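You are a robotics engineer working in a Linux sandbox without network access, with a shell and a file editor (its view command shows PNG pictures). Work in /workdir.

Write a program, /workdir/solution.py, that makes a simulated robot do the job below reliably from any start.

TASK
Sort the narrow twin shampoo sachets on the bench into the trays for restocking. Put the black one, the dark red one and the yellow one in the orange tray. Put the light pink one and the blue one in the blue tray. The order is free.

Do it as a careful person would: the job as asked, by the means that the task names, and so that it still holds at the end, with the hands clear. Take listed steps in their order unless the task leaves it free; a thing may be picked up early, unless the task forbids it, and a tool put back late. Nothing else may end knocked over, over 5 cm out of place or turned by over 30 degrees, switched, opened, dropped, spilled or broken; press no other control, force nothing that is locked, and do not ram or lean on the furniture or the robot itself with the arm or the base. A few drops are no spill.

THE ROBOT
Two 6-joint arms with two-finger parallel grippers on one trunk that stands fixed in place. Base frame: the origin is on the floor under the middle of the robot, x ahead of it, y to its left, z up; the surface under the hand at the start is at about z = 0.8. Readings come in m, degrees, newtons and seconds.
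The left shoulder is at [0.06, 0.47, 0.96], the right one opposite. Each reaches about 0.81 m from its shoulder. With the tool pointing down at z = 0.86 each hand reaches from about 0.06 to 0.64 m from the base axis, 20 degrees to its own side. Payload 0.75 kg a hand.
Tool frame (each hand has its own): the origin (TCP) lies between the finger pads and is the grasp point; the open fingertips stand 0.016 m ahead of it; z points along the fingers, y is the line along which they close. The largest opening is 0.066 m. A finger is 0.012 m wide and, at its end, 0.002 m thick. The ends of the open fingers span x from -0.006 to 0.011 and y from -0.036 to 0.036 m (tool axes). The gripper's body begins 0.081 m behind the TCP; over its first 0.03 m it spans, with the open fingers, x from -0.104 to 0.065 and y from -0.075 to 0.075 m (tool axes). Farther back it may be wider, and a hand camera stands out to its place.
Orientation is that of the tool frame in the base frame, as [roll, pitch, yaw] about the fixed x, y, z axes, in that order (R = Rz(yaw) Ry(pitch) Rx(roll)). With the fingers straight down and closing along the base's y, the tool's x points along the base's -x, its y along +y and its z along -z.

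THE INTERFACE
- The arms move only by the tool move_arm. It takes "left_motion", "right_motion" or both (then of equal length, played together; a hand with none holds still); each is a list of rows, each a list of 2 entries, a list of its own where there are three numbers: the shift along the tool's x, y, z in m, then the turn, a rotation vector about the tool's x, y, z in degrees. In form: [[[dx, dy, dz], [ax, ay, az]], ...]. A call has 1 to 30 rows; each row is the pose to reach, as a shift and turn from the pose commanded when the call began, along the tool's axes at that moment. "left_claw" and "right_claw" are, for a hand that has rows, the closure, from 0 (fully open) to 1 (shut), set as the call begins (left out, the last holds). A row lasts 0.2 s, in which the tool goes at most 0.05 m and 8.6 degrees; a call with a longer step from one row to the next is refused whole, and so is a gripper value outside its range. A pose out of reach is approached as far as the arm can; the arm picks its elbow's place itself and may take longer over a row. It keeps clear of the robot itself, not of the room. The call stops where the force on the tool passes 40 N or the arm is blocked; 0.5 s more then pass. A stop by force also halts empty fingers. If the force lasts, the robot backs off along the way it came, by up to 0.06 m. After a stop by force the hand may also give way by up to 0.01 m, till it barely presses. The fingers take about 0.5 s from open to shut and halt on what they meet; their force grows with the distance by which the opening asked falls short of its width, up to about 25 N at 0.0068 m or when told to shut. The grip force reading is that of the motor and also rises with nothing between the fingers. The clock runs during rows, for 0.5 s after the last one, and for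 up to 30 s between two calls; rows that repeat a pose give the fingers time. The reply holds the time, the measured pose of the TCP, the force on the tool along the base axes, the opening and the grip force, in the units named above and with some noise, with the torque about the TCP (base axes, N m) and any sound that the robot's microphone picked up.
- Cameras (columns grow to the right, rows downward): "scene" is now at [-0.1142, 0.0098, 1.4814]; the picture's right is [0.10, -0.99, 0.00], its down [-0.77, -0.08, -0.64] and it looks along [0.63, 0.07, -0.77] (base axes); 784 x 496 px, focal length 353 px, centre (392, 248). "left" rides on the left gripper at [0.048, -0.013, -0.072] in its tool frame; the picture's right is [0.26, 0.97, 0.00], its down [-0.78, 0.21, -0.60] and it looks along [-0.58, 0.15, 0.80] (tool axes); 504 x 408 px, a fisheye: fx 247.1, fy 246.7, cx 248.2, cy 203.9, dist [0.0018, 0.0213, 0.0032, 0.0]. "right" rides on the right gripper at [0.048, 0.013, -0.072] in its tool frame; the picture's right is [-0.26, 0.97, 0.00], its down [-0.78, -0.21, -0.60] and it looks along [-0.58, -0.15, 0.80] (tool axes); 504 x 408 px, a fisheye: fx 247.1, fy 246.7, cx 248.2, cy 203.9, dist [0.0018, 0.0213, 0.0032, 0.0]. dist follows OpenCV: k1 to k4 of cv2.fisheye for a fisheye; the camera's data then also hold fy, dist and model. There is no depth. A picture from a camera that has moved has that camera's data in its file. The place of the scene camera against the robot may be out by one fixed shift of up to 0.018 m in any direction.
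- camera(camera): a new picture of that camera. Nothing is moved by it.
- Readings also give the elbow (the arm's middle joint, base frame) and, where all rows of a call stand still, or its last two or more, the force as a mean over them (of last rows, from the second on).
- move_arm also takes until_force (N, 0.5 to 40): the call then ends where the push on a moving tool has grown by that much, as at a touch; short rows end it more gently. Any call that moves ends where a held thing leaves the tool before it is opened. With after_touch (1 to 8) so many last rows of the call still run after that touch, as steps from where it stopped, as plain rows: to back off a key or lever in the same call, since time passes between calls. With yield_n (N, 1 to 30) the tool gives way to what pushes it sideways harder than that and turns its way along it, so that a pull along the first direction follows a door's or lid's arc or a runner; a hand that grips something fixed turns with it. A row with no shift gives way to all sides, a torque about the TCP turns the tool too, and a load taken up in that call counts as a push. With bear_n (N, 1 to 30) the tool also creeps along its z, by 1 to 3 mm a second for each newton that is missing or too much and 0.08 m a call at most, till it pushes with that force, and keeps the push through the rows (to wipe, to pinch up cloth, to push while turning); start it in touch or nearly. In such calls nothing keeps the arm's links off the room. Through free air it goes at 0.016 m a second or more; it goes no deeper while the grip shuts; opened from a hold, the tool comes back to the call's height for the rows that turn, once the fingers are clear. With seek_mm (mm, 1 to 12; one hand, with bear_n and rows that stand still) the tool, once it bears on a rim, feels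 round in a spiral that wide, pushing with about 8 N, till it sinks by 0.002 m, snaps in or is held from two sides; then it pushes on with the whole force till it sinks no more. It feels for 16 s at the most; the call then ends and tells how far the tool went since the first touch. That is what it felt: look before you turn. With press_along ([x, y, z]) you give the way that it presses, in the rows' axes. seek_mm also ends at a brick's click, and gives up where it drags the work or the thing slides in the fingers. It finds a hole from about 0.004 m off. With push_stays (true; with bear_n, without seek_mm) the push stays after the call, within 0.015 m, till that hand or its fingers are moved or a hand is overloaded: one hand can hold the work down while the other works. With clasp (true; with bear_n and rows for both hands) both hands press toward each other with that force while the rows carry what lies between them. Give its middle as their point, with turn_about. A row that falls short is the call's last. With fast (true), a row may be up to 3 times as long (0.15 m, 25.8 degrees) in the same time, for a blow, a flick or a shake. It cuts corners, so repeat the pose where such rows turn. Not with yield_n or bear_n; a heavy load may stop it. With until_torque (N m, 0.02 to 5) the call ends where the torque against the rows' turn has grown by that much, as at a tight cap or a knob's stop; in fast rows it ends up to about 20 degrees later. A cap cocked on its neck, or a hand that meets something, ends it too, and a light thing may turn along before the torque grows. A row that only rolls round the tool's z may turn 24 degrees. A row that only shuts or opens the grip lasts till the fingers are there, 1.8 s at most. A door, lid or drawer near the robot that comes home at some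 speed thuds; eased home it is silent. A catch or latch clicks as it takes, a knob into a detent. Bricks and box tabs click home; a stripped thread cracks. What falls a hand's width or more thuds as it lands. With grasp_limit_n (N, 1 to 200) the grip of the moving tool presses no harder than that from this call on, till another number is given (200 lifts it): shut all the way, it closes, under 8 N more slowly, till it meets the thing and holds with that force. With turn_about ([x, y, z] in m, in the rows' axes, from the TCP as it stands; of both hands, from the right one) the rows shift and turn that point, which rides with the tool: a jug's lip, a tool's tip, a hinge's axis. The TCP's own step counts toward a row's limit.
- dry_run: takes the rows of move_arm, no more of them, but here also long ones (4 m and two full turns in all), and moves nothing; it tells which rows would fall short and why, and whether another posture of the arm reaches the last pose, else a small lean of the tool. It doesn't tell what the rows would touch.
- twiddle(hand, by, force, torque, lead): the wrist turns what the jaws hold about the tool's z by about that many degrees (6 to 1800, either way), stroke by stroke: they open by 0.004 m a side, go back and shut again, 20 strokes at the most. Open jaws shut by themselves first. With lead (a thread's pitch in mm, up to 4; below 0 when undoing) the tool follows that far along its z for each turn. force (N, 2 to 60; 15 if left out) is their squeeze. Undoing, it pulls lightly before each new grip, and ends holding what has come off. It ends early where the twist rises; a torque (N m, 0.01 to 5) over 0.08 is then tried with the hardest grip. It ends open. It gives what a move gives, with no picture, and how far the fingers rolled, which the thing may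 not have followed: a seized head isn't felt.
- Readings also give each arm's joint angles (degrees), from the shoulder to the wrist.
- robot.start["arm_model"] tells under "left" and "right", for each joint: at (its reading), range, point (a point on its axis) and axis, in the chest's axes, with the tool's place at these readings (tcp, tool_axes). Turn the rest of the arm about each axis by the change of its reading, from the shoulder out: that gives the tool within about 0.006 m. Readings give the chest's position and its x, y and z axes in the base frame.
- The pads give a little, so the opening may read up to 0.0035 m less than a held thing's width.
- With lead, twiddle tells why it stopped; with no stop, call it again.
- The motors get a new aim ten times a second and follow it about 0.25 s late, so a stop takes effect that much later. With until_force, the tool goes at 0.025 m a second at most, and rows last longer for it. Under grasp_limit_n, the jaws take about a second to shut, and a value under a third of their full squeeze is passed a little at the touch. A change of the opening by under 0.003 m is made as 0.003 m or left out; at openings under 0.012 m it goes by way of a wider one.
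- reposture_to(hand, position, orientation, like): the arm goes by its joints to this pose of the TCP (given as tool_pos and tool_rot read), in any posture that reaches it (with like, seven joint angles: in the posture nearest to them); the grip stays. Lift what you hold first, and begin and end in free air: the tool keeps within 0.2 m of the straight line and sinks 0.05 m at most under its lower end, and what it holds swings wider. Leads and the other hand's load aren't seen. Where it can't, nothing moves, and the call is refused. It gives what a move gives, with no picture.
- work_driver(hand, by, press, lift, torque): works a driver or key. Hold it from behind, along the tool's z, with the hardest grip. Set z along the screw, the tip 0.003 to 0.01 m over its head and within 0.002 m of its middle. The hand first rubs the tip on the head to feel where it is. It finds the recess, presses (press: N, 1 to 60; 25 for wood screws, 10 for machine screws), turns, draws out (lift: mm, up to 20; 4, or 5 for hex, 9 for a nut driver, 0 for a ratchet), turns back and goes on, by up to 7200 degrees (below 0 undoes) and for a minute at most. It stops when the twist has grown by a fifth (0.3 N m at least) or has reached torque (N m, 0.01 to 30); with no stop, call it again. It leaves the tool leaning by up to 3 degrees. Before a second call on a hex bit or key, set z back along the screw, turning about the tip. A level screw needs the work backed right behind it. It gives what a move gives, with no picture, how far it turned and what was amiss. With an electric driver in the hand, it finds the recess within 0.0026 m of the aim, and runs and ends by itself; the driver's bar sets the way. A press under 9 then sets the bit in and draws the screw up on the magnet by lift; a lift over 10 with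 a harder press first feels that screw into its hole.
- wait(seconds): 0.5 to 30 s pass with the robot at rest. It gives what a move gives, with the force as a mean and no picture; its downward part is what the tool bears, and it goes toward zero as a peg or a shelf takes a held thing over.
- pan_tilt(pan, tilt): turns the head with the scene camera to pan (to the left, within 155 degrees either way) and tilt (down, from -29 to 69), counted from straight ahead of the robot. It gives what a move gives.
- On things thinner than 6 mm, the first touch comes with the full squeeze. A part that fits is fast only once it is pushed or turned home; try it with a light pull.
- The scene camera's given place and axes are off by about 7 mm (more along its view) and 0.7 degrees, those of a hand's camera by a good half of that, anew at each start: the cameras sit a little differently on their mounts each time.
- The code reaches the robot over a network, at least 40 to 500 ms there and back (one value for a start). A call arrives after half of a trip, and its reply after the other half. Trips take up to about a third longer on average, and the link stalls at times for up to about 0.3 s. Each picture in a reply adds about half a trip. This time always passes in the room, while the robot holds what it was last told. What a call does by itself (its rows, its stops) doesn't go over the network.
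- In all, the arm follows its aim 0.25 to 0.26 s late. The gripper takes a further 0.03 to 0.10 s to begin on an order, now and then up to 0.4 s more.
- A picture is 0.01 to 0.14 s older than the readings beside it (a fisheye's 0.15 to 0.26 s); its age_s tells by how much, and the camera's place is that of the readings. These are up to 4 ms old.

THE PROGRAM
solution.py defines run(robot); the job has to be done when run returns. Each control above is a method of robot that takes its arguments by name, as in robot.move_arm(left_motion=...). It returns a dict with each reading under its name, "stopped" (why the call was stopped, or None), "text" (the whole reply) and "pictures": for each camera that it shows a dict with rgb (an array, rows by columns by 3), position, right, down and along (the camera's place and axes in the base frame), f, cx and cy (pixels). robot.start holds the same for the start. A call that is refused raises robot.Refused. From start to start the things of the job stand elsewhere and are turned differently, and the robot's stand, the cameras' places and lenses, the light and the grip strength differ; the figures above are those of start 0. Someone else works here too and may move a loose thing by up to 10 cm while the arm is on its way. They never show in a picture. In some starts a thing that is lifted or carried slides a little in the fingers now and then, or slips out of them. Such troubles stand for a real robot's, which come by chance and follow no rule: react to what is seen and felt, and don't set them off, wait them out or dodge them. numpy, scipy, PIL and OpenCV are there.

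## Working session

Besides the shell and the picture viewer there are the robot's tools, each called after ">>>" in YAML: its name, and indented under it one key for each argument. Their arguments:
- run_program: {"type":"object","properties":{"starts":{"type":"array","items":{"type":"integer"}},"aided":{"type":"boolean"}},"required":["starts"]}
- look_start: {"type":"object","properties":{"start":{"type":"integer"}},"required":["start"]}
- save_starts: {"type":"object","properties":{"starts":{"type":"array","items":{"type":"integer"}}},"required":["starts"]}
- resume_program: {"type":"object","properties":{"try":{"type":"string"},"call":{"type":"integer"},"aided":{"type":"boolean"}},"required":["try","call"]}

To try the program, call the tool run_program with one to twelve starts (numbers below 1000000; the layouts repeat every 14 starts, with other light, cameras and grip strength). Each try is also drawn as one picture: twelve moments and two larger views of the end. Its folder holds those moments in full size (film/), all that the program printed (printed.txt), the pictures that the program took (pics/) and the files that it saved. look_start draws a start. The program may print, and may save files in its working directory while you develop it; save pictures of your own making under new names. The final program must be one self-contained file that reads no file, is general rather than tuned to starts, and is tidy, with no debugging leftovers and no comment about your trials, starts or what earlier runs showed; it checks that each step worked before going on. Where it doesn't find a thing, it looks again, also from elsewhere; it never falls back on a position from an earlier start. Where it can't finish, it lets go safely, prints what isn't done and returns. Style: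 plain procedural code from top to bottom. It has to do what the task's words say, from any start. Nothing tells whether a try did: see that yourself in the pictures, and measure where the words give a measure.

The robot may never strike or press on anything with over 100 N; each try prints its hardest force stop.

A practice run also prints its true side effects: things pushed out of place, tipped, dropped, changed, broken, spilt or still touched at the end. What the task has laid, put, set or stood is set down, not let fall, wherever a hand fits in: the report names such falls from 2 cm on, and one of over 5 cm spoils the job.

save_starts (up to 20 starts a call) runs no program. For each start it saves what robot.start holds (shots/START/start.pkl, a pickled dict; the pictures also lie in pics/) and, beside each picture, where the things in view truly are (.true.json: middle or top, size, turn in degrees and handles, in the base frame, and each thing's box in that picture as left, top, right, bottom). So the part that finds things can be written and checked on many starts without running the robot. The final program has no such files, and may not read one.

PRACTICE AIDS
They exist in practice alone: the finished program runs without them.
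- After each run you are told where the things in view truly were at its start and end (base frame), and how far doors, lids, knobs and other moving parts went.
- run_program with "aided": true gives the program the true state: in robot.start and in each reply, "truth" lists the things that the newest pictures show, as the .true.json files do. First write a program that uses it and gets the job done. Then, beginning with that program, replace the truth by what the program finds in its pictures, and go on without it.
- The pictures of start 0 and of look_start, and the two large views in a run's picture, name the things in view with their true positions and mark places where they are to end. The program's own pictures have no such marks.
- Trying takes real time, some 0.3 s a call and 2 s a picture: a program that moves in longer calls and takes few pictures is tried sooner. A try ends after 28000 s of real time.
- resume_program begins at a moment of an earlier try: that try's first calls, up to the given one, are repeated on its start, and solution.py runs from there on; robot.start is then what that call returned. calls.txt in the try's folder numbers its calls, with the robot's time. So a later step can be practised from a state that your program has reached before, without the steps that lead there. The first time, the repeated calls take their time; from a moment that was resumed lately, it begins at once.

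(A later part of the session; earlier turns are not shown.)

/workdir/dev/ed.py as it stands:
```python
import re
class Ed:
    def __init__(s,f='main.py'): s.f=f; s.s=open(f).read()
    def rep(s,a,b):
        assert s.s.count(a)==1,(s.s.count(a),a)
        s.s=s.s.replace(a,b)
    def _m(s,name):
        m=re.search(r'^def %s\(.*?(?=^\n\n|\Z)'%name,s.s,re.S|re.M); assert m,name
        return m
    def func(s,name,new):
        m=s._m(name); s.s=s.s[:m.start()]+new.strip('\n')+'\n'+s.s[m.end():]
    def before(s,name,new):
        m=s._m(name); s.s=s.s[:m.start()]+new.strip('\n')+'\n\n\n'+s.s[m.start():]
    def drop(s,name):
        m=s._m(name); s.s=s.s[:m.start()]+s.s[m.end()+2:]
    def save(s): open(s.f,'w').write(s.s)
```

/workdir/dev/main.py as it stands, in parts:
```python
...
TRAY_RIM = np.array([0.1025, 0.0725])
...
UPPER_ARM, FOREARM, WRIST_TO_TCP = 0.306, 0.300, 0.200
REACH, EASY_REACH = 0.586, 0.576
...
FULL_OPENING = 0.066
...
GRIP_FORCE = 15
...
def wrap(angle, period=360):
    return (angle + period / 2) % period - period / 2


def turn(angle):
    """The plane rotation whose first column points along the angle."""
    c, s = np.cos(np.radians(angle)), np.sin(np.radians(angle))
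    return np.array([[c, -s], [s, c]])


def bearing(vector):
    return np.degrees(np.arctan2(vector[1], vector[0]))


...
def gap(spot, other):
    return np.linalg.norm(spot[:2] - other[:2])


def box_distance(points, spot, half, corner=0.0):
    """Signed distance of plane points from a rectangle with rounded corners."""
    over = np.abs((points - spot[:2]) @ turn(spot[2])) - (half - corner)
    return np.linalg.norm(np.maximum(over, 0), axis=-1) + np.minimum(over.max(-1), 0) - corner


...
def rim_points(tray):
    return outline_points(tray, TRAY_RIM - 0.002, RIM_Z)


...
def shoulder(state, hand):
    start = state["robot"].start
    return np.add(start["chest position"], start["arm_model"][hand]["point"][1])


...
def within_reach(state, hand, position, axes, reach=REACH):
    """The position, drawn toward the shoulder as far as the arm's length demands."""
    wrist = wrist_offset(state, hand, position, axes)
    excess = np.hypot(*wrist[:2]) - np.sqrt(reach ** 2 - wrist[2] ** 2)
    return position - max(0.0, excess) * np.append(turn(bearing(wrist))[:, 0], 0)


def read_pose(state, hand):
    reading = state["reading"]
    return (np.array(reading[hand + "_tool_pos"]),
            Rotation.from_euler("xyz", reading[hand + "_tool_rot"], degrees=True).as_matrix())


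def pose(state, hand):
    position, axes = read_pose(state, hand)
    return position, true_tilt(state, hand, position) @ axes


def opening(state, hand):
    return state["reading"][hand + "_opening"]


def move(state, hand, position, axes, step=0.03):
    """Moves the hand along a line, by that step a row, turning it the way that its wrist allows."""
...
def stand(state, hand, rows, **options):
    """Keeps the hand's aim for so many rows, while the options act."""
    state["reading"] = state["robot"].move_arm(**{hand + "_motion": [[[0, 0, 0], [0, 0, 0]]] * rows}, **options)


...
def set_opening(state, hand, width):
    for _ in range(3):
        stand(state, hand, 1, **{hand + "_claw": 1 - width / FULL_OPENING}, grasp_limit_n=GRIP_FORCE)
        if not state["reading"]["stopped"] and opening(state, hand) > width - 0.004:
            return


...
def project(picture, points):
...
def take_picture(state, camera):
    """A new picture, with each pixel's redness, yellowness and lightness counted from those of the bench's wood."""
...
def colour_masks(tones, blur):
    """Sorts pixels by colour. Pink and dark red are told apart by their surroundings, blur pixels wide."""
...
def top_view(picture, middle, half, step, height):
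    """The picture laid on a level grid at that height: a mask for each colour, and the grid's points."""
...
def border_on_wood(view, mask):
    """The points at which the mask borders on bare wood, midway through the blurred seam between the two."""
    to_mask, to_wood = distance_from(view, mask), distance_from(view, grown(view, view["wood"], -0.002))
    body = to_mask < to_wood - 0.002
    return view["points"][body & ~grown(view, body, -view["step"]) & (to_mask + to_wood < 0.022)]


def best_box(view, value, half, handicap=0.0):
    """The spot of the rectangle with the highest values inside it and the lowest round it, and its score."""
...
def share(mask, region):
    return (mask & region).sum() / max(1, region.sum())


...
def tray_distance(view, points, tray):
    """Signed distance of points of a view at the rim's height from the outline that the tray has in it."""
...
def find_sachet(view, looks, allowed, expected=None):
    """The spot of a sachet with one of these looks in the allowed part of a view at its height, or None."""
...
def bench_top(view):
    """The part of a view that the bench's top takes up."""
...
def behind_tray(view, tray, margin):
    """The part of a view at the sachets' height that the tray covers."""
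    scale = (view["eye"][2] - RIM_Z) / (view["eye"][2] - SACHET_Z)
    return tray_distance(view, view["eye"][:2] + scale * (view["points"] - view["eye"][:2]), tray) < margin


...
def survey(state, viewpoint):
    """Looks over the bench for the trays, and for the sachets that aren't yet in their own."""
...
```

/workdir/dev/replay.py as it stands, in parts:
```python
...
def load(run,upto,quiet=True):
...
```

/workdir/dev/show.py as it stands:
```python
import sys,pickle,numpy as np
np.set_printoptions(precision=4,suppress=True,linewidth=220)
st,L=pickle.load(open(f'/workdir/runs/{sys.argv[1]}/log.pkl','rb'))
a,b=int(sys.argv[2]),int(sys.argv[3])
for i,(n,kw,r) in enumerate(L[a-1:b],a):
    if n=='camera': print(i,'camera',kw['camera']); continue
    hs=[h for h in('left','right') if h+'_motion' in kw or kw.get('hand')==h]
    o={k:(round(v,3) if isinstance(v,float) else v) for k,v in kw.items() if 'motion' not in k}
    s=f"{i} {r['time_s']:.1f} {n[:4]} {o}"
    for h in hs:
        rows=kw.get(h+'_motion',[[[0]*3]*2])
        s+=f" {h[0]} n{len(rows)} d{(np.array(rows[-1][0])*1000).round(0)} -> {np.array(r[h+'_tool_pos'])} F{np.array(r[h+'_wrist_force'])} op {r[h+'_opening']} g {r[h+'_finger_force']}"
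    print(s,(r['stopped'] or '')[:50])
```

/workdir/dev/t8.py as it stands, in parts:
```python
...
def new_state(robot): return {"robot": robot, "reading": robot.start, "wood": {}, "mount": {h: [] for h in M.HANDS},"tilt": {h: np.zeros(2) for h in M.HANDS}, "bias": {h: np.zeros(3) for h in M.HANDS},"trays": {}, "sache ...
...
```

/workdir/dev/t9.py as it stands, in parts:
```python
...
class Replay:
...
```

```bash
cd /workdir/dev; cat > t18.py <<'E'
import sys,pickle,numpy as np,cv2,time
import main as M
D=pickle.load(open(sys.argv[1],'rb')); ims=[]
for i in map(int,sys.argv[2:]):
    d=D[i]; P=d['picture']; im=P['rgb'].copy(); im[P['open']==0]//=2
    view=M.top_view(P,d['expected'],0.26,0.002,M.RIM_Z)
    b=M.border_on_wood(view,view[d['name']])
    for p in M.project(P,np.column_stack([b,np.full(len(b),M.RIM_Z)])): cv2.circle(im,tuple(np.int32(p)),1,(255,0,255),-1)
    for s,c in ((d['truth'],(0,255,0)),(d['got'],(255,255,255))):
        if s is not None:
            for p in M.project(P,M.rim_points(s)): cv2.circle(im,tuple(np.int32(p)),1,c,-1)
    cv2.putText(im,str(i),(10,25),0,0.8,(255,255,0),2); ims.append(im)
while len(ims)%3: ims.append(ims[0]*0)
cv2.imwrite('/workdir/my/a.png',np.vstack([np.hstack(ims[i:i+3]) for i in range(0,len(ims),3)])[...,::-1])
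E
python3 t18.py /tmp/trays010.pkl 0 77 112 79 92 69
```

```text
(no output)
```

View /workdir/my/a.png

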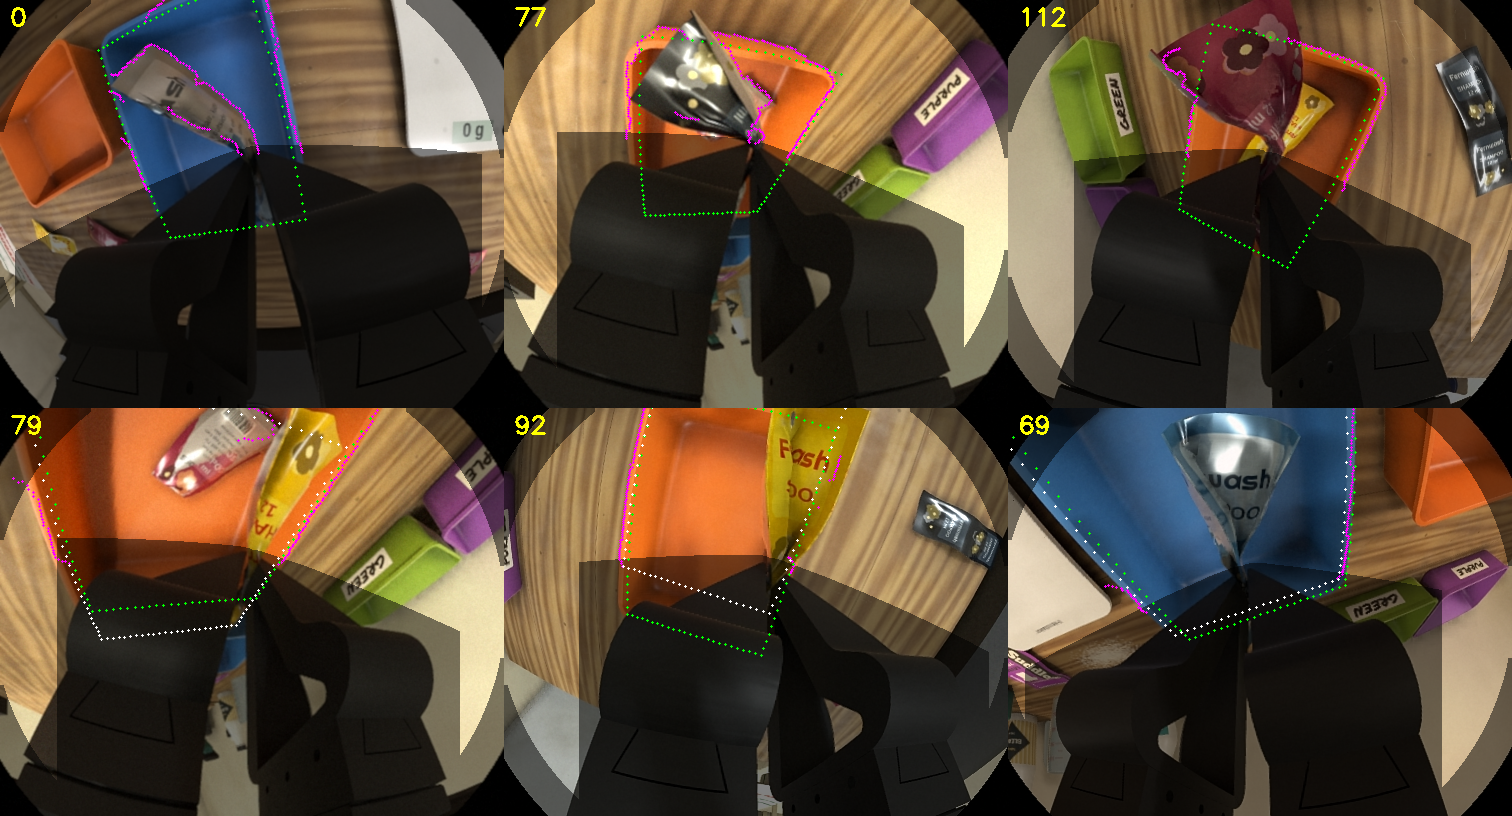

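```bash
cd /workdir/runs; grep -H "STOP\|SOUND" 00[6-9]*/printed.txt 010*/printed.txt | cut -c1-170 | head -40; grep -il "thud" */calls.txt | head; head -12 010_start12/calls.txt | cut -c1-200; cd ../dev; python3 - <<'E'
import pickle,glob
for f in sorted(glob.glob('../runs/0*/log.pkl')):
    try: st,L=pickle.load(open(f,'rb'))
    except Exception as e: continue
    for i,(n,kw,r) in enumerate(L,1):
        t=r.get('text','')
        if any(w in t.lower() for w in ('thud','sound','hear','microph')): print(f[8:20],i,[l for l in t.split('\n') if any(w in l.lower() for w in ('thud','sound','hear','microph'))])
E
```

```text
007_start0/printed.txt:   STOP 35 stopped in row 2 (left hand): the force on the tool passed its limit at 57 N (the readings are from after the stop); the commanded pose 
007_start0/printed.txt:   STOP 76 stopped in row 2 (left hand): the force on the tool passed its limit at 44 N (the readings are from after the stop); the commanded pose 
007_start0/printed.txt:   STOP 151 stopped in row 2 (right hand): the force on the tool passed its limit at 49 N (the readings are from after the stop); the commanded pos
009_start1/printed.txt:   STOP 79 stopped in row 5 (right hand): the held thing left the tool; the commanded pose is now the measured one
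009_start1/printed.txt:   STOP 254 stopped in row 1 (left hand): the force on the tool passed its limit at 40 N (the readings are from after the stop); the commanded pose
1 0.2 s camera
2 0.6 s camera
3 4.6 s move_arm
4 8.2 s move_arm
5 9.6 s pan_tilt
6 9.9 s camera
7 18.8 s move_arm
8 19.1 s camera
9 20.9 s move_arm
10 21.1 s camera
11 23.3 s move_arm
12 23.6 s camera
```

```bash
cd /workdir/dev; python3 show.py 009_start1 66 84 | cut -c1-230; python3 - <<'E'
import pickle
st,L=pickle.load(open('../runs/009_start1/log.pkl','rb'))
for i in range(72,84):
    r=L[i][2]
    print(i+1,[(t['centre'],t['top_z']) for t in r.get('truth',[]) if t['name'].startswith('sham')])
print(L[78][2]['text'])
E
```

```text
66 98.0 move {'right_claw': 0.0, 'grasp_limit_n': 15} r n1 d[0 0 0] -> [ 0.3243 -0.127   0.8203] F[-1.  -1.6  3.2] op 0.0655 g 0.1 
67 99.3 move {} r n3 d[ -3.  -4. -40.] -> [ 0.3212 -0.1309  0.8475] F[-0.2  1.  -9.7] op 0.0655 g 0.0 
68 100.4 move {} r n2 d[ -4.  -5. -13.] -> [ 0.3251 -0.1267  0.8613] F[ 2.8  1.1 -7.8] op 0.0655 g 0.0 
69 101.5 move {} r n2 d[16. -1. 14.] -> [ 0.329  -0.1379  0.8495] F[ 8.5 12.6 -3.8] op 0.0655 g 0.0 
70 camera right
71 103.4 move {} r n3 d[-19.  -2.   2.] -> [ 0.331  -0.1194  0.861 ] F[ -6.7 -12.6   0.6] op 0.0655 g 0.1 
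72 104.5 move {} r n2 d[-2.  2. -0.] -> [ 0.328  -0.1172  0.8617] F[ -6.9 -13.1   0. ] op 0.0655 g 0.0 
73 106.2 move {} r n5 d[-3.  4. 34.] -> [ 0.3296 -0.1164  0.8295] F[0.2 2.9 5.3] op 0.0655 g 0.0 
74 107.9 move {'bear_n': 4, 'press_along': [-0.17337848414989657, 0.00048683595791379643, 0.9848551488542027]} r n5 d[0 0 0] -> [ 0.3298 -0.1158  0.8213] F[-2.  -0.3 11.4] op 0.0659 g 0.1 
75 109.7 move {'bear_n': 4, 'press_along': [-0.17343306156735167, -0.0012054860658134816, 0.9848449217814549]} r n5 d[0 0 0] -> [ 0.3298 -0.1158  0.8213] F[-2.8 -2.6  9.3] op 0.0659 g 0.6 
76 camera right
77 111.3 move {} r n2 d[ 1. -1. -5.] -> [ 0.3297 -0.1159  0.8212] F[-1.1  1.8  3.5] op 0.0655 g 0.3 
78 114.8 move {'right_claw': 1.0, 'grasp_limit_n': 15} r n1 d[0 0 0] -> [ 0.3301 -0.1174  0.8204] F[-2.8 -3.7  1.1] op 0.0016 g 13.4 
79 117.1 move {} r n6 d[  15.  -15. -128.] -> [ 0.3292 -0.1205  0.9288] F[-1.8 -3.  -1.8] op 0.0 g 3.6 stopped in row 5 (right hand): the held thing left
80 118.2 move {} r n2 d[  0.  -4. -21.] -> [ 0.3298 -0.1192  0.9378] F[ 3.   4.7 -5. ] op 0.0 g 3.0 
81 119.9 move {'right_claw': 0.0, 'grasp_limit_n': 15} r n1 d[0 0 0] -> [ 0.3297 -0.1186  0.9383] F[ 0.   0.2 -1.1] op 0.0659 g 0.1 
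82 124.0 move {} r n17 d[ 339.  174. -165.] -> [ 0.2192 -0.4753  1.1276] F[ 3.4  2.1 -6.5] op 0.0659 g 0.0 
83 125.2 pan_ {'pan': 0, 'tilt': 48} 
84 camera sceneTraceback (most recent call last):
  File "<stdin>", line 5, in <module>
KeyError: 'top_z'
```

```bash
cd /workdir/dev; cp main.py main_v3.py; cat > t19.py <<'E'
"""false positives: what would be found if the true sachets were gone"""
import sys,pickle,numpy as np,cv2,glob
import main as M
from t8 import new_state
from t9 import Replay
np.set_printoptions(precision=3,suppress=True,linewidth=200)
for run in sys.argv[1:]:
    st,L=pickle.load(open(f'../runs/{run}/log.pkl','rb'))
    ks=[k for k,(n,kw,r) in enumerate(L) if n=='camera' and kw['camera']=='scene']
    R=Replay(st); S=new_state(R); M.park=lambda *a:None
    R.reading=S['reading']=L[ks[0]-1][2]; R.shot=L[ks[0]][2]
    import io,contextlib
    with contextlib.redirect_stdout(io.StringIO()): M.survey(S,0)
    view=S['view']
    spans=[np.linalg.norm(view["points"] - M.shoulder(S, hand)[:2], axis=-1) for hand in M.HANDS]
    free=M.bench_top(view)&(np.minimum(*spans)<0.82)
    for t in S['trays'].values(): free&=~M.behind_tray(view,t,0.006)
    for s in S['sachets'].values(): free&=M.box_distance(view['points'],s,M.SACHET)>0.01
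    print(run,len(S['sachets']),{'+'.join(l):f for l in [[c] for c in M.GOALS]+[['dark red','light pink'],['back'],['black','back']] if (f:=M.find_sachet(view,l,free)) is not None})
E
python3 t19.py 010_start{12,13,17,18,19,22,23,24} 009_start{1,2,6,7} 008_start0
```

```text
010_start12 5 {'dark red': array([ 0.846,  0.237, 89.759]), 'light pink': array([  0.746,  -0.507, 169.333]), 'dark red+light pink': array([ 0.846,  0.237, 89.759]), 'back': array([ 0.773, -0.403, 88.857]), 'black+back': array([ 0.773, -0.403, 88.857])}
010_start13 5 {'dark red+light pink': array([  0.747,  -0.463, 170.824]), 'back': array([ 0.775, -0.358, 89.186]), 'black+back': array([ 0.775, -0.358, 89.186])}
010_start17 5 {'back': array([ 0.821, -0.31 , 89.67 ]), 'black+back': array([ 0.821, -0.31 , 89.67 ])}
010_start18 5 {'light pink': array([  0.793,  -0.589, 168.712]), 'back': array([ 0.815, -0.492, 91.224]), 'black+back': array([ 0.815, -0.492, 91.224])}
010_start19 5 {'dark red+light pink': array([  0.785,  -0.465, 170.739]), 'back': array([ 0.812, -0.372, 89.941]), 'black+back': array([ 0.812, -0.372, 89.941])}
010_start22 5 {'back': array([ 0.836, -0.42 , 89.811]), 'black+back': array([ 0.836, -0.42 , 89.811])}
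010_start23 5 {'light pink': array([  0.779,  -0.552, 170.785]), 'dark red+light pink': array([  0.779,  -0.552, 170.785]), 'back': array([ 0.805, -0.447, 89.774]), 'black+back': array([ 0.805, -0.447, 89.774])}
010_start24 5 {'dark red': array([ 0.866,  0.354, 89.983]), 'dark red+light pink': array([ 0.866,  0.354, 89.983]), 'back': array([ 0.807, -0.301, 89.807]), 'black+back': array([ 0.807, -0.301, 89.807])}
009_start1 5 {'dark red+light pink': array([  0.797,  -0.442, 170.711]), 'back': array([ 0.822, -0.337, 88.178]), 'black+back': array([ 0.822, -0.337, 88.178])}
009_start2 5 {'back': array([ 0.673, -0.571, -1.934]), 'black+back': array([ 0.673, -0.571, -1.934])}
009_start6 5 {'light pink': array([  0.774,  -0.462, 170.572]), 'dark red+light pink': array([  0.774,  -0.462, 170.572]), 'back': array([ 0.799, -0.357, 87.849]), 'black+back': array([ 0.799, -0.357, 87.849])}
009_start7 5 {'light pink': array([  0.765,  -0.653, 171.465]), 'dark red+light pink': array([  0.765,  -0.653, 171.465]), 'back': array([ 0.789, -0.561, 88.579]), 'black+back': array([ 0.789, -0.561, 88.579])}
008_start0 5 {'light pink': array([  0.792,  -0.425, 170.552]), 'dark red+light pink': array([  0.792,  -0.425, 170.552]), 'back': array([ 0.814, -0.33 , 90.082]), 'black+back': array([ 0.814, -0.33 , 90.082])}
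```

```bash
cd /workdir/dev; python3 - <<'E'
import pickle,numpy as np,cv2
import main as M
from t8 import new_state
from t9 import Replay
ims=[]
for run in ['010_start12','009_start7']:
    st,L=pickle.load(open(f'../runs/{run}/log.pkl','rb'))
    k=[k for k,(n,kw,r) in enumerate(L) if n=='camera' and kw['camera']=='scene'][0]
    im=L[k][2]['pictures']['scene']['rgb']; ims.append(cv2.resize(im[60:400,100:720],None,fx=1.8,fy=1.8,interpolation=cv2.INTER_CUBIC))
    print([(t['name'],t['centre'],t.get('size')) for t in L[k][2]['truth'] if not t['name'].startswith('sham')])
cv2.imwrite('../my/a.png',np.vstack(ims)[...,::-1])
E
```

```text
[('softener tray', [0.564, -0.112, 0.83], [0.205, 0.145, 0.06]), ('orange powder tray', [0.609, 0.101, 0.83], [0.205, 0.145, 0.06]), ('kitchen scale tare button', [0.514, -0.44, 0.819], None)]
[('softener tray', [0.596, -0.349, 0.83], [0.205, 0.145, 0.06]), ('orange powder tray', [0.561, -0.107, 0.83], [0.205, 0.145, 0.06])]
```

View /workdir/my/a.png

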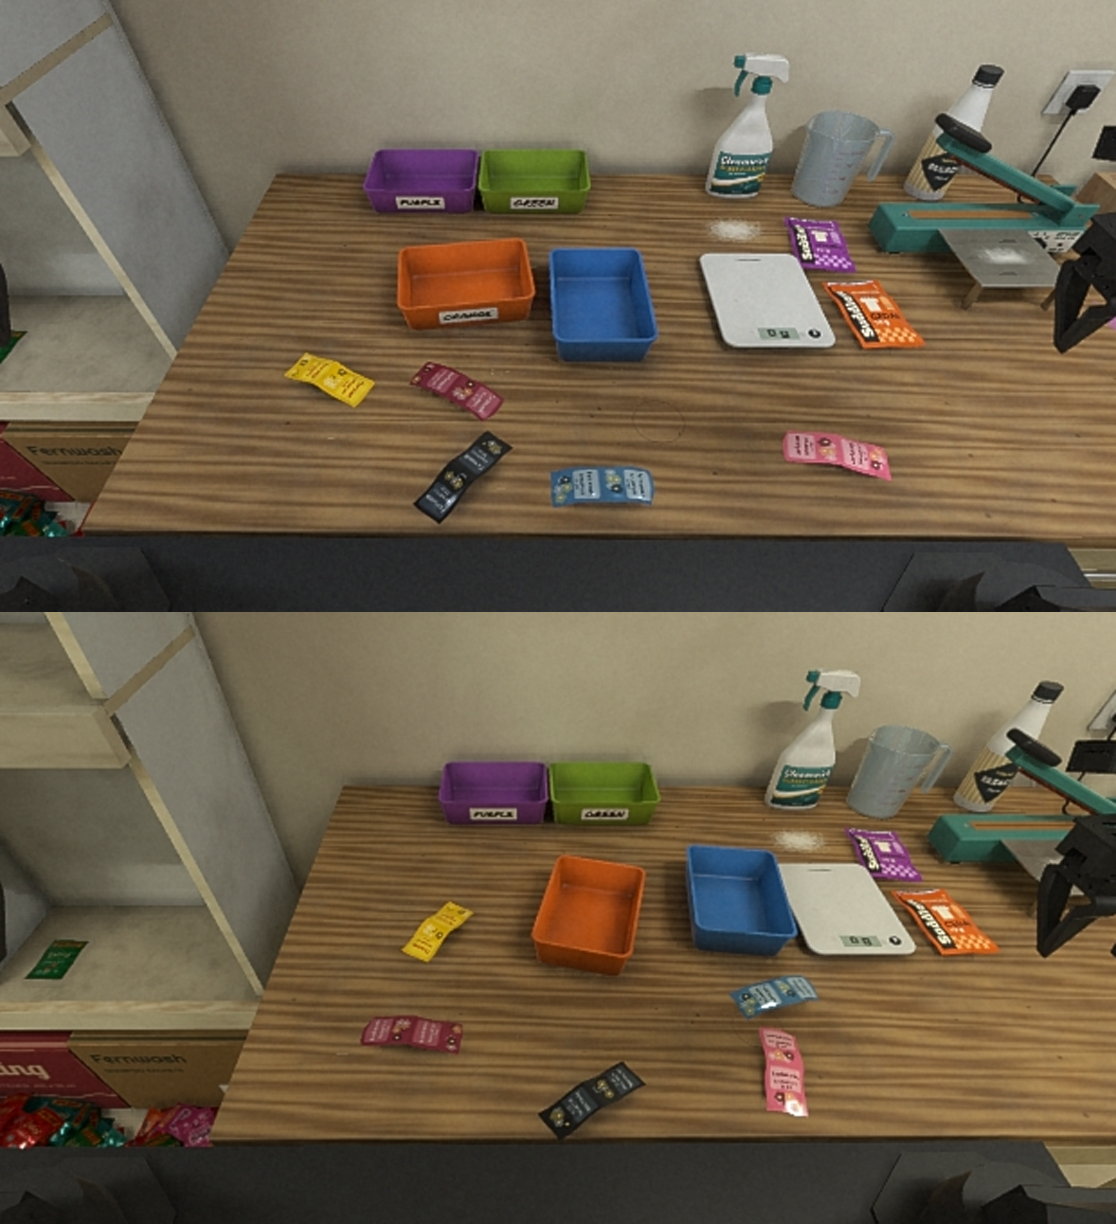

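```bash
cd /workdir/dev; cat > t20.py <<'E'
import sys,pickle,numpy as np,cv2,glob,io,contextlib
import main as M
from t8 import new_state
from t9 import Replay
np.set_printoptions(precision=2,suppress=True,linewidth=200)
old=M.colour_masks
def cm(t,b):
    m=old(t,b); red,yellow,light=np.moveaxis(t,-1,0)
    m['purple']=(red>-0.2)&(yellow<-0.62-0.3*red)
    return m
M.colour_masks=cm
for run in sys.argv[1:]:
    st,L=pickle.load(open(f'../runs/{run}/log.pkl','rb'))
    ks=[k for k,(n,kw,r) in enumerate(L) if n=='camera' and kw['camera']=='scene']
    R=Replay(st); S=new_state(R); M.park=lambda *a:None
    R.reading=S['reading']=L[ks[0]-1][2]; R.shot=L[ks[0]][2]
    with contextlib.redirect_stdout(io.StringIO()): M.survey(S,0)
    view=S['view']
    spans=[np.linalg.norm(view["points"] - M.shoulder(S, hand)[:2], axis=-1) for hand in M.HANDS]
    free=M.bench_top(view)&(np.minimum(*spans)<0.82)
    for t in S['trays'].values(): free&=~M.behind_tray(view,t,0.006)
    for s in S['sachets'].values(): free&=M.box_distance(view['points'],s,M.SACHET)>0.01
    def st_(s,l):
        d=M.box_distance(view['points'],s,M.SACHET)
        return np.array([M.share(np.any([view[k] for k in l],axis=0),d<0),M.share(view['purple'],d<0),M.share(view['purple'],d<0.02)])
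    print(run,'true',[st_(S['sachets'][c],[c]) for c in ('light pink','dark red','blue')],'false',[st_(f,l) for l in [['dark red'],['light pink'],['dark red','light pink']] if (f:=M.find_sachet(view,l,free)) is not None])
E
python3 t20.py 010_start{12,13,17,18,19,22,23,24} 009_start{1,2,6,7} 008_start0 | sed 's/array//g'
```

```text
010_start12 true [([0.95, 0.  , 0.  ]), ([0.74, 0.  , 0.  ]), ([0.67, 0.  , 0.  ])] false [([0.35, 0.24, 0.23]), ([0.27, 0.45, 0.35]), ([0.36, 0.24, 0.23])]
010_start13 true [([0.91, 0.  , 0.  ]), ([0.93, 0.  , 0.  ]), ([0.76, 0.  , 0.  ])] false [([0.3 , 0.46, 0.37])]
010_start17 true [([0.94, 0.  , 0.  ]), ([0.78, 0.  , 0.  ]), ([0.69, 0.  , 0.  ])] false []
010_start18 true [([0.97, 0.  , 0.  ]), ([0.83, 0.  , 0.  ]), ([0.58, 0.  , 0.  ])] false [([0.21, 0.43, 0.36])]
010_start19 true [([0.87, 0.  , 0.  ]), ([0.79, 0.  , 0.  ]), ([0.6, 0. , 0. ])] false [([0.26, 0.48, 0.39])]
010_start22 true [([0.95, 0.  , 0.  ]), ([0.96, 0.  , 0.  ]), ([0.8, 0. , 0. ])] false []
010_start23 true [([0.97, 0.  , 0.  ]), ([0.87, 0.  , 0.  ]), ([0.61, 0.  , 0.  ])] false [([0.36, 0.38, 0.33]), ([0.36, 0.38, 0.33])]
010_start24 true [([0.96, 0.  , 0.  ]), ([0.93, 0.  , 0.  ]), ([0.74, 0.  , 0.  ])] false [([0.4 , 0.22, 0.22]), ([0.41, 0.22, 0.22])]
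009_start1 true [([0.97, 0.  , 0.  ]), ([0.93, 0.  , 0.  ]), ([0.82, 0.  , 0.  ])] false [([0.3 , 0.44, 0.37])]
009_start2 true [([0.97, 0.  , 0.  ]), ([0.97, 0.  , 0.  ]), ([0.62, 0.  , 0.  ])] false []
009_start6 true [([0.98, 0.  , 0.  ]), ([0.76, 0.  , 0.  ]), ([0.71, 0.  , 0.  ])] false [([0.35, 0.4 , 0.34]), ([0.35, 0.4 , 0.34])]
009_start7 true [([0.89, 0.  , 0.  ]), ([0.96, 0.  , 0.  ]), ([0.67, 0.  , 0.  ])] false [([0.33, 0.38, 0.33]), ([0.33, 0.38, 0.33])]
008_start0 true [([0.9, 0. , 0. ]), ([0.89, 0.  , 0.  ]), ([0.76, 0.  , 0.  ])] false [([0.25, 0.47, 0.38]), ([0.25, 0.47, 0.38])]
```

```bash
cd /workdir/dev; cat > /tmp/edit1.py <<'E'
from ed import Ed
e=Ed()
e.rep('''GRIP_FORCE = 15
''','''PINCH_OPENING = 0.004  # holds a sachet doubled up without creasing it
''')
e.func('least_lean','''
def least_lean(state, hand, position, reach=EASY_REACH, short=0.0):
    """The smallest outward lean with which the fingers reach the position, or point at it from so far short."""
    way = position - shoulder(state, hand)
    length, lever = np.linalg.norm(way), WRIST_TO_TCP + short
    spare = np.arccos(np.clip((length ** 2 + lever ** 2 - reach ** 2) / (2 * lever * length), -1, 1))
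    lean = np.degrees(np.arccos(-way[2] / length) - spare) + state["tilt"][hand][0]
    return turn(bearing(way))[:, 0] * max(0.0, lean)
''')
e.rep('''    count = int(max(np.linalg.norm(position - begin) / step, np.hypot(spin, np.linalg.norm(lean1 - lean0)) / 7)) + 1
''','''    length, swing = np.linalg.norm(position - begin), np.linalg.norm(lean1 - lean0)
    count = int(max(length / step, np.hypot(spin, swing) / 6.5, (length + WRIST_TO_TCP * np.radians(swing)) / 0.04)) + 1
''')
e.func('arrive','''
def arrive(state, hand, position, axes, step=0.03, within=0.008):
    """Moves the hand, and again where it was stopped or friction has left it short. Tells whether it got there."""
    for _ in range(3):
        move(state, hand, position, axes, step)
        if np.linalg.norm(pose(state, hand)[0] - within_reach(state, hand, position, axes)) < within:
            return True
    return False
''')
e.rep('''        stand(state, hand, 1, **{hand + "_claw": 1 - width / FULL_OPENING}, grasp_limit_n=GRIP_FORCE)
''','''        stand(state, hand, 1, **{hand + "_claw": 1 - width / FULL_OPENING})
''')
e.func('pinch','''
def pinch(state, hand):
    """Closes the fingers, easing their tips off the surface as far as they stick on it. Tells whether they closed."""
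    ease = np.clip(state["reading"][hand + "_wrist_force"][2] / 2000, 0.003, 0.007)
    for rise in (ease, 0.003, 0.003):
        position, axes = pose(state, hand)
        move(state, hand, position + [0, 0, rise], axes)
        set_opening(state, hand, PINCH_OPENING)
        print("    pinch", round(rise, 4), (pose(state, hand)[0] - position).round(4), opening(state, hand), state["reading"][hand + "_finger_force"])
        if opening(state, hand) < PINCH_OPENING + 0.005:
            break
    return opening(state, hand) < 0.02
''')
e.drop('holds')
e.rep('''    deep_blue = (red < -0.48)''','''    purple = (red > -0.2) & (yellow < -0.62 - 0.3 * red)
    deep_blue = (red < -0.48)''')
e.rep('''            "back": grey,
''','''            "back": grey, "purple": purple,
''')
e.before('top_view','''
def holds(state, hand):
    """Whether the closed fingers feel a sachet or, failing that, the camera sees something stick out of them."""
    if opening(state, hand) > 0.02:
        return False
    if state["reading"][hand + "_finger_force"] > 0.35:
        return True
    picture = take_picture(state, hand)
    position, axes = read_pose(state, hand)
    beside_tips = np.array(list(product(np.linspace(0.015, 0.03, 8), np.linspace(-0.006, 0.006, 7), [0.012])))
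    columns, rows = np.int32(project(picture, position + beside_tips @ axes.T)).T
    masks = colour_masks(picture["tones"], 5)
    ground = (masks["wood"] | masks["orange tray"] | masks["blue tray"])[rows, columns].mean()
    print("    holds?", state["reading"][hand + "_finger_force"], round(ground, 2))
    return ground < 0.75
''')
e.func('fit_tray','''
def fit_tray(view, name, start, expected):
    """Fits the tray's outline to a view at the rim's height, from a rough spot. Gives (misfit, spot), or None."""
    border = border_on_wood(view, view[name])
    near = border[np.abs(tray_distance(view, border, start)) < 0.05]
    if len(near) * view["step"] < 0.1:
        return None
    fit = np.append(start, 0.0)  # the spot, and how far blur has widened the outline
    for scale in (0.01, 0.003):
        fit = least_squares(lambda q: np.concatenate([tray_distance(view, near, q) - q[3],
                                                      np.tile(0.1 * (q[:2] - expected[:2]), 16), np.full(9, q[3])]),
                            fit, loss="cauchy", f_scale=scale, x_scale=[0.001, 0.001, 1, 0.001]).x
    distance = tray_distance(view, view["points"][::2, ::2], fit) - fit[3]
    own, wood = view[name][::2, ::2], view["wood"][::2, ::2]
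    inside, outside = distance < -0.006, (distance > 0.008) & (distance < 0.04)
    right, wrong = (own & inside).sum(), 0.3 * (wood & inside).sum() + (own & outside).sum()
    if abs(fit[3]) > 0.012 or right * (2 * view["step"]) ** 2 < 0.002 or wrong > 0.12 * right:
        return None
    return np.minimum(np.abs(tray_distance(view, border, fit) - fit[3]), 0.008).sum() + 5 * gap(fit, expected), fit[:3]
''')
e.func('find_tray','''
def find_tray(view, name, expected=None):
    """The spot of the tray in a view at the rim's height, or None. What the view hides of it is as expected."""
    handicap = 0 if expected is None else 0.3 * np.linalg.norm(view["points"] - expected[:2], axis=-1)
    rough, _ = best_box(view, 1.0 * view[name] - 0.5 * view["wood"], TRAY_RIM, handicap)
    expected = rough if expected is None else expected
    fits = [fit for start in (rough, rough + [0, 0, 90], expected)
            if (fit := fit_tray(view, name, start, expected)) is not None]
    return min(fits, key=lambda fit: fit[0])[1] if fits else None
''')
e.save()
E
python3 /tmp/edit1.py; cat > t21.py <<'E'
import sys,pickle,numpy as np,cv2,time
import main as M
from multiprocessing import Pool
D=pickle.load(open(sys.argv[1],'rb'))
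def err(s,t):
    if s is None: return None
    d=(s[:2]-t[:2])@M.turn(t[2])*1000
    return np.array([d[0],d[1],M.wrap(s[2]-t[2],180)]).round()
def f(i):
    d=D[i]; out=[]
    for off in ([0,0,0],[0.06,-0.04,15]):
        ex=d['expected']+off
        if np.abs(err(d['expected'],d['truth'])).max()>30: ex=d['truth']+off
        out.append(err(M.find_tray(M.top_view(d['picture'],ex,0.26,0.002,M.RIM_Z),d['name'],ex),d['truth']))
    return out
with Pool(2) as p: R=p.map(f,range(len(D)))
for i,(a,b) in enumerate(R):
    bad=lambda x: x is None or np.abs(x).max()>10
    if bad(a) or (bad(b) and D[i]['pose'][0][2]>0.935): print(i,'z %.2f'%D[i]['pose'][0][2],'old',err(D[i]['got'],D[i]['truth']),'new',a,'moved',b)
A=np.array([a for a,b in R if a is not None]); print(np.abs(A).mean(0))
E
OMP_NUM_THREADS=1 python3 t21.py /tmp/trays010.pkl
```

```text
0 z 0.98 old None new None moved None
69 z 0.92 old [13.  5. -1.] new [13.  5. -1.] moved [-4.  6. -1.]
75 z 0.92 old [11. -4. -0.] new [11. -4. -0.] moved [11. -4. -0.]
77 z 0.96 old None new None moved None
79 z 0.92 old [54. -3. -0.] new [54. -3. -0.] moved [54. -3. -0.]
82 z 0.92 old [50. -2.  1.] new [50. -2.  1.] moved [50. -2.  1.]
85 z 0.92 old [55. -4.  0.] new [55. -4.  0.] moved [55. -3.  0.]
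91 z 0.96 old [12. -5.  1.] new [12. -5.  1.] moved [12. -5.  1.]
92 z 0.97 old [48.  1. -2.] new [48.  1. -2.] moved [48.  1. -2.]
94 z 0.97 old [44.  1. -2.] new [44.  1. -2.] moved [44.  1. -2.]
96 z 0.96 old [41. -0. -2.] new [41. -0. -2.] moved [41. -0. -2.]
98 z 0.92 old [-12.  -1.  -1.] new [-12.  -1.  -1.] moved [-13.  -1.  -1.]
112 z 0.98 old None new None moved None
[5.58196721 2.83606557 1.50819672]Traceback (most recent call last):
  File "/tmp/edit1.py", line 1, in <module>
    from ed import Ed
ModuleNotFoundError: No module named 'ed'
```

```bash
cd /workdir/dev; PYTHONPATH=. python3 /tmp/edit1.py && OMP_NUM_THREADS=1 python3 t21.py /tmp/trays010.pkl
```

```text
79 z 0.92 old [54. -3. -0.] new [54. -3. -0.] moved [54. -3. -0.]
82 z 0.92 old [50. -2.  1.] new [44. -2.  1.] moved [50. -2.  1.]
85 z 0.92 old [55. -4.  0.] new [54. -4.  0.] moved [55. -3.  0.]
86 z 0.98 old [ 7. -2.  1.] new [ 7. -2.  1.] moved [ 38.  27. -89.]
91 z 0.96 old [12. -5.  1.] new [12. -5.  1.] moved [13. -5.  1.]
92 z 0.97 old [48.  1. -2.] new [ 5.  3. -2.] moved [47.  1. -2.]
94 z 0.97 old [44.  1. -2.] new [-1.  3. -2.] moved [39.  2. -2.]
96 z 0.96 old [41. -0. -2.] new [ 0.  1. -2.] moved [39. -0. -2.]
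98 z 0.92 old [-12.  -1.  -1.] new [-11.  -1.  -1.] moved [-9. -1. -1.]
100 z 0.97 old [-10.   1.  -2.] new [-9.  1. -2.] moved [12.  0. -2.]
103 z 0.95 old [ 1.  2. -0.] new [ 1.  2. -0.] moved [-28. -26. -88.]
[4.312 2.912 1.52 ]
```

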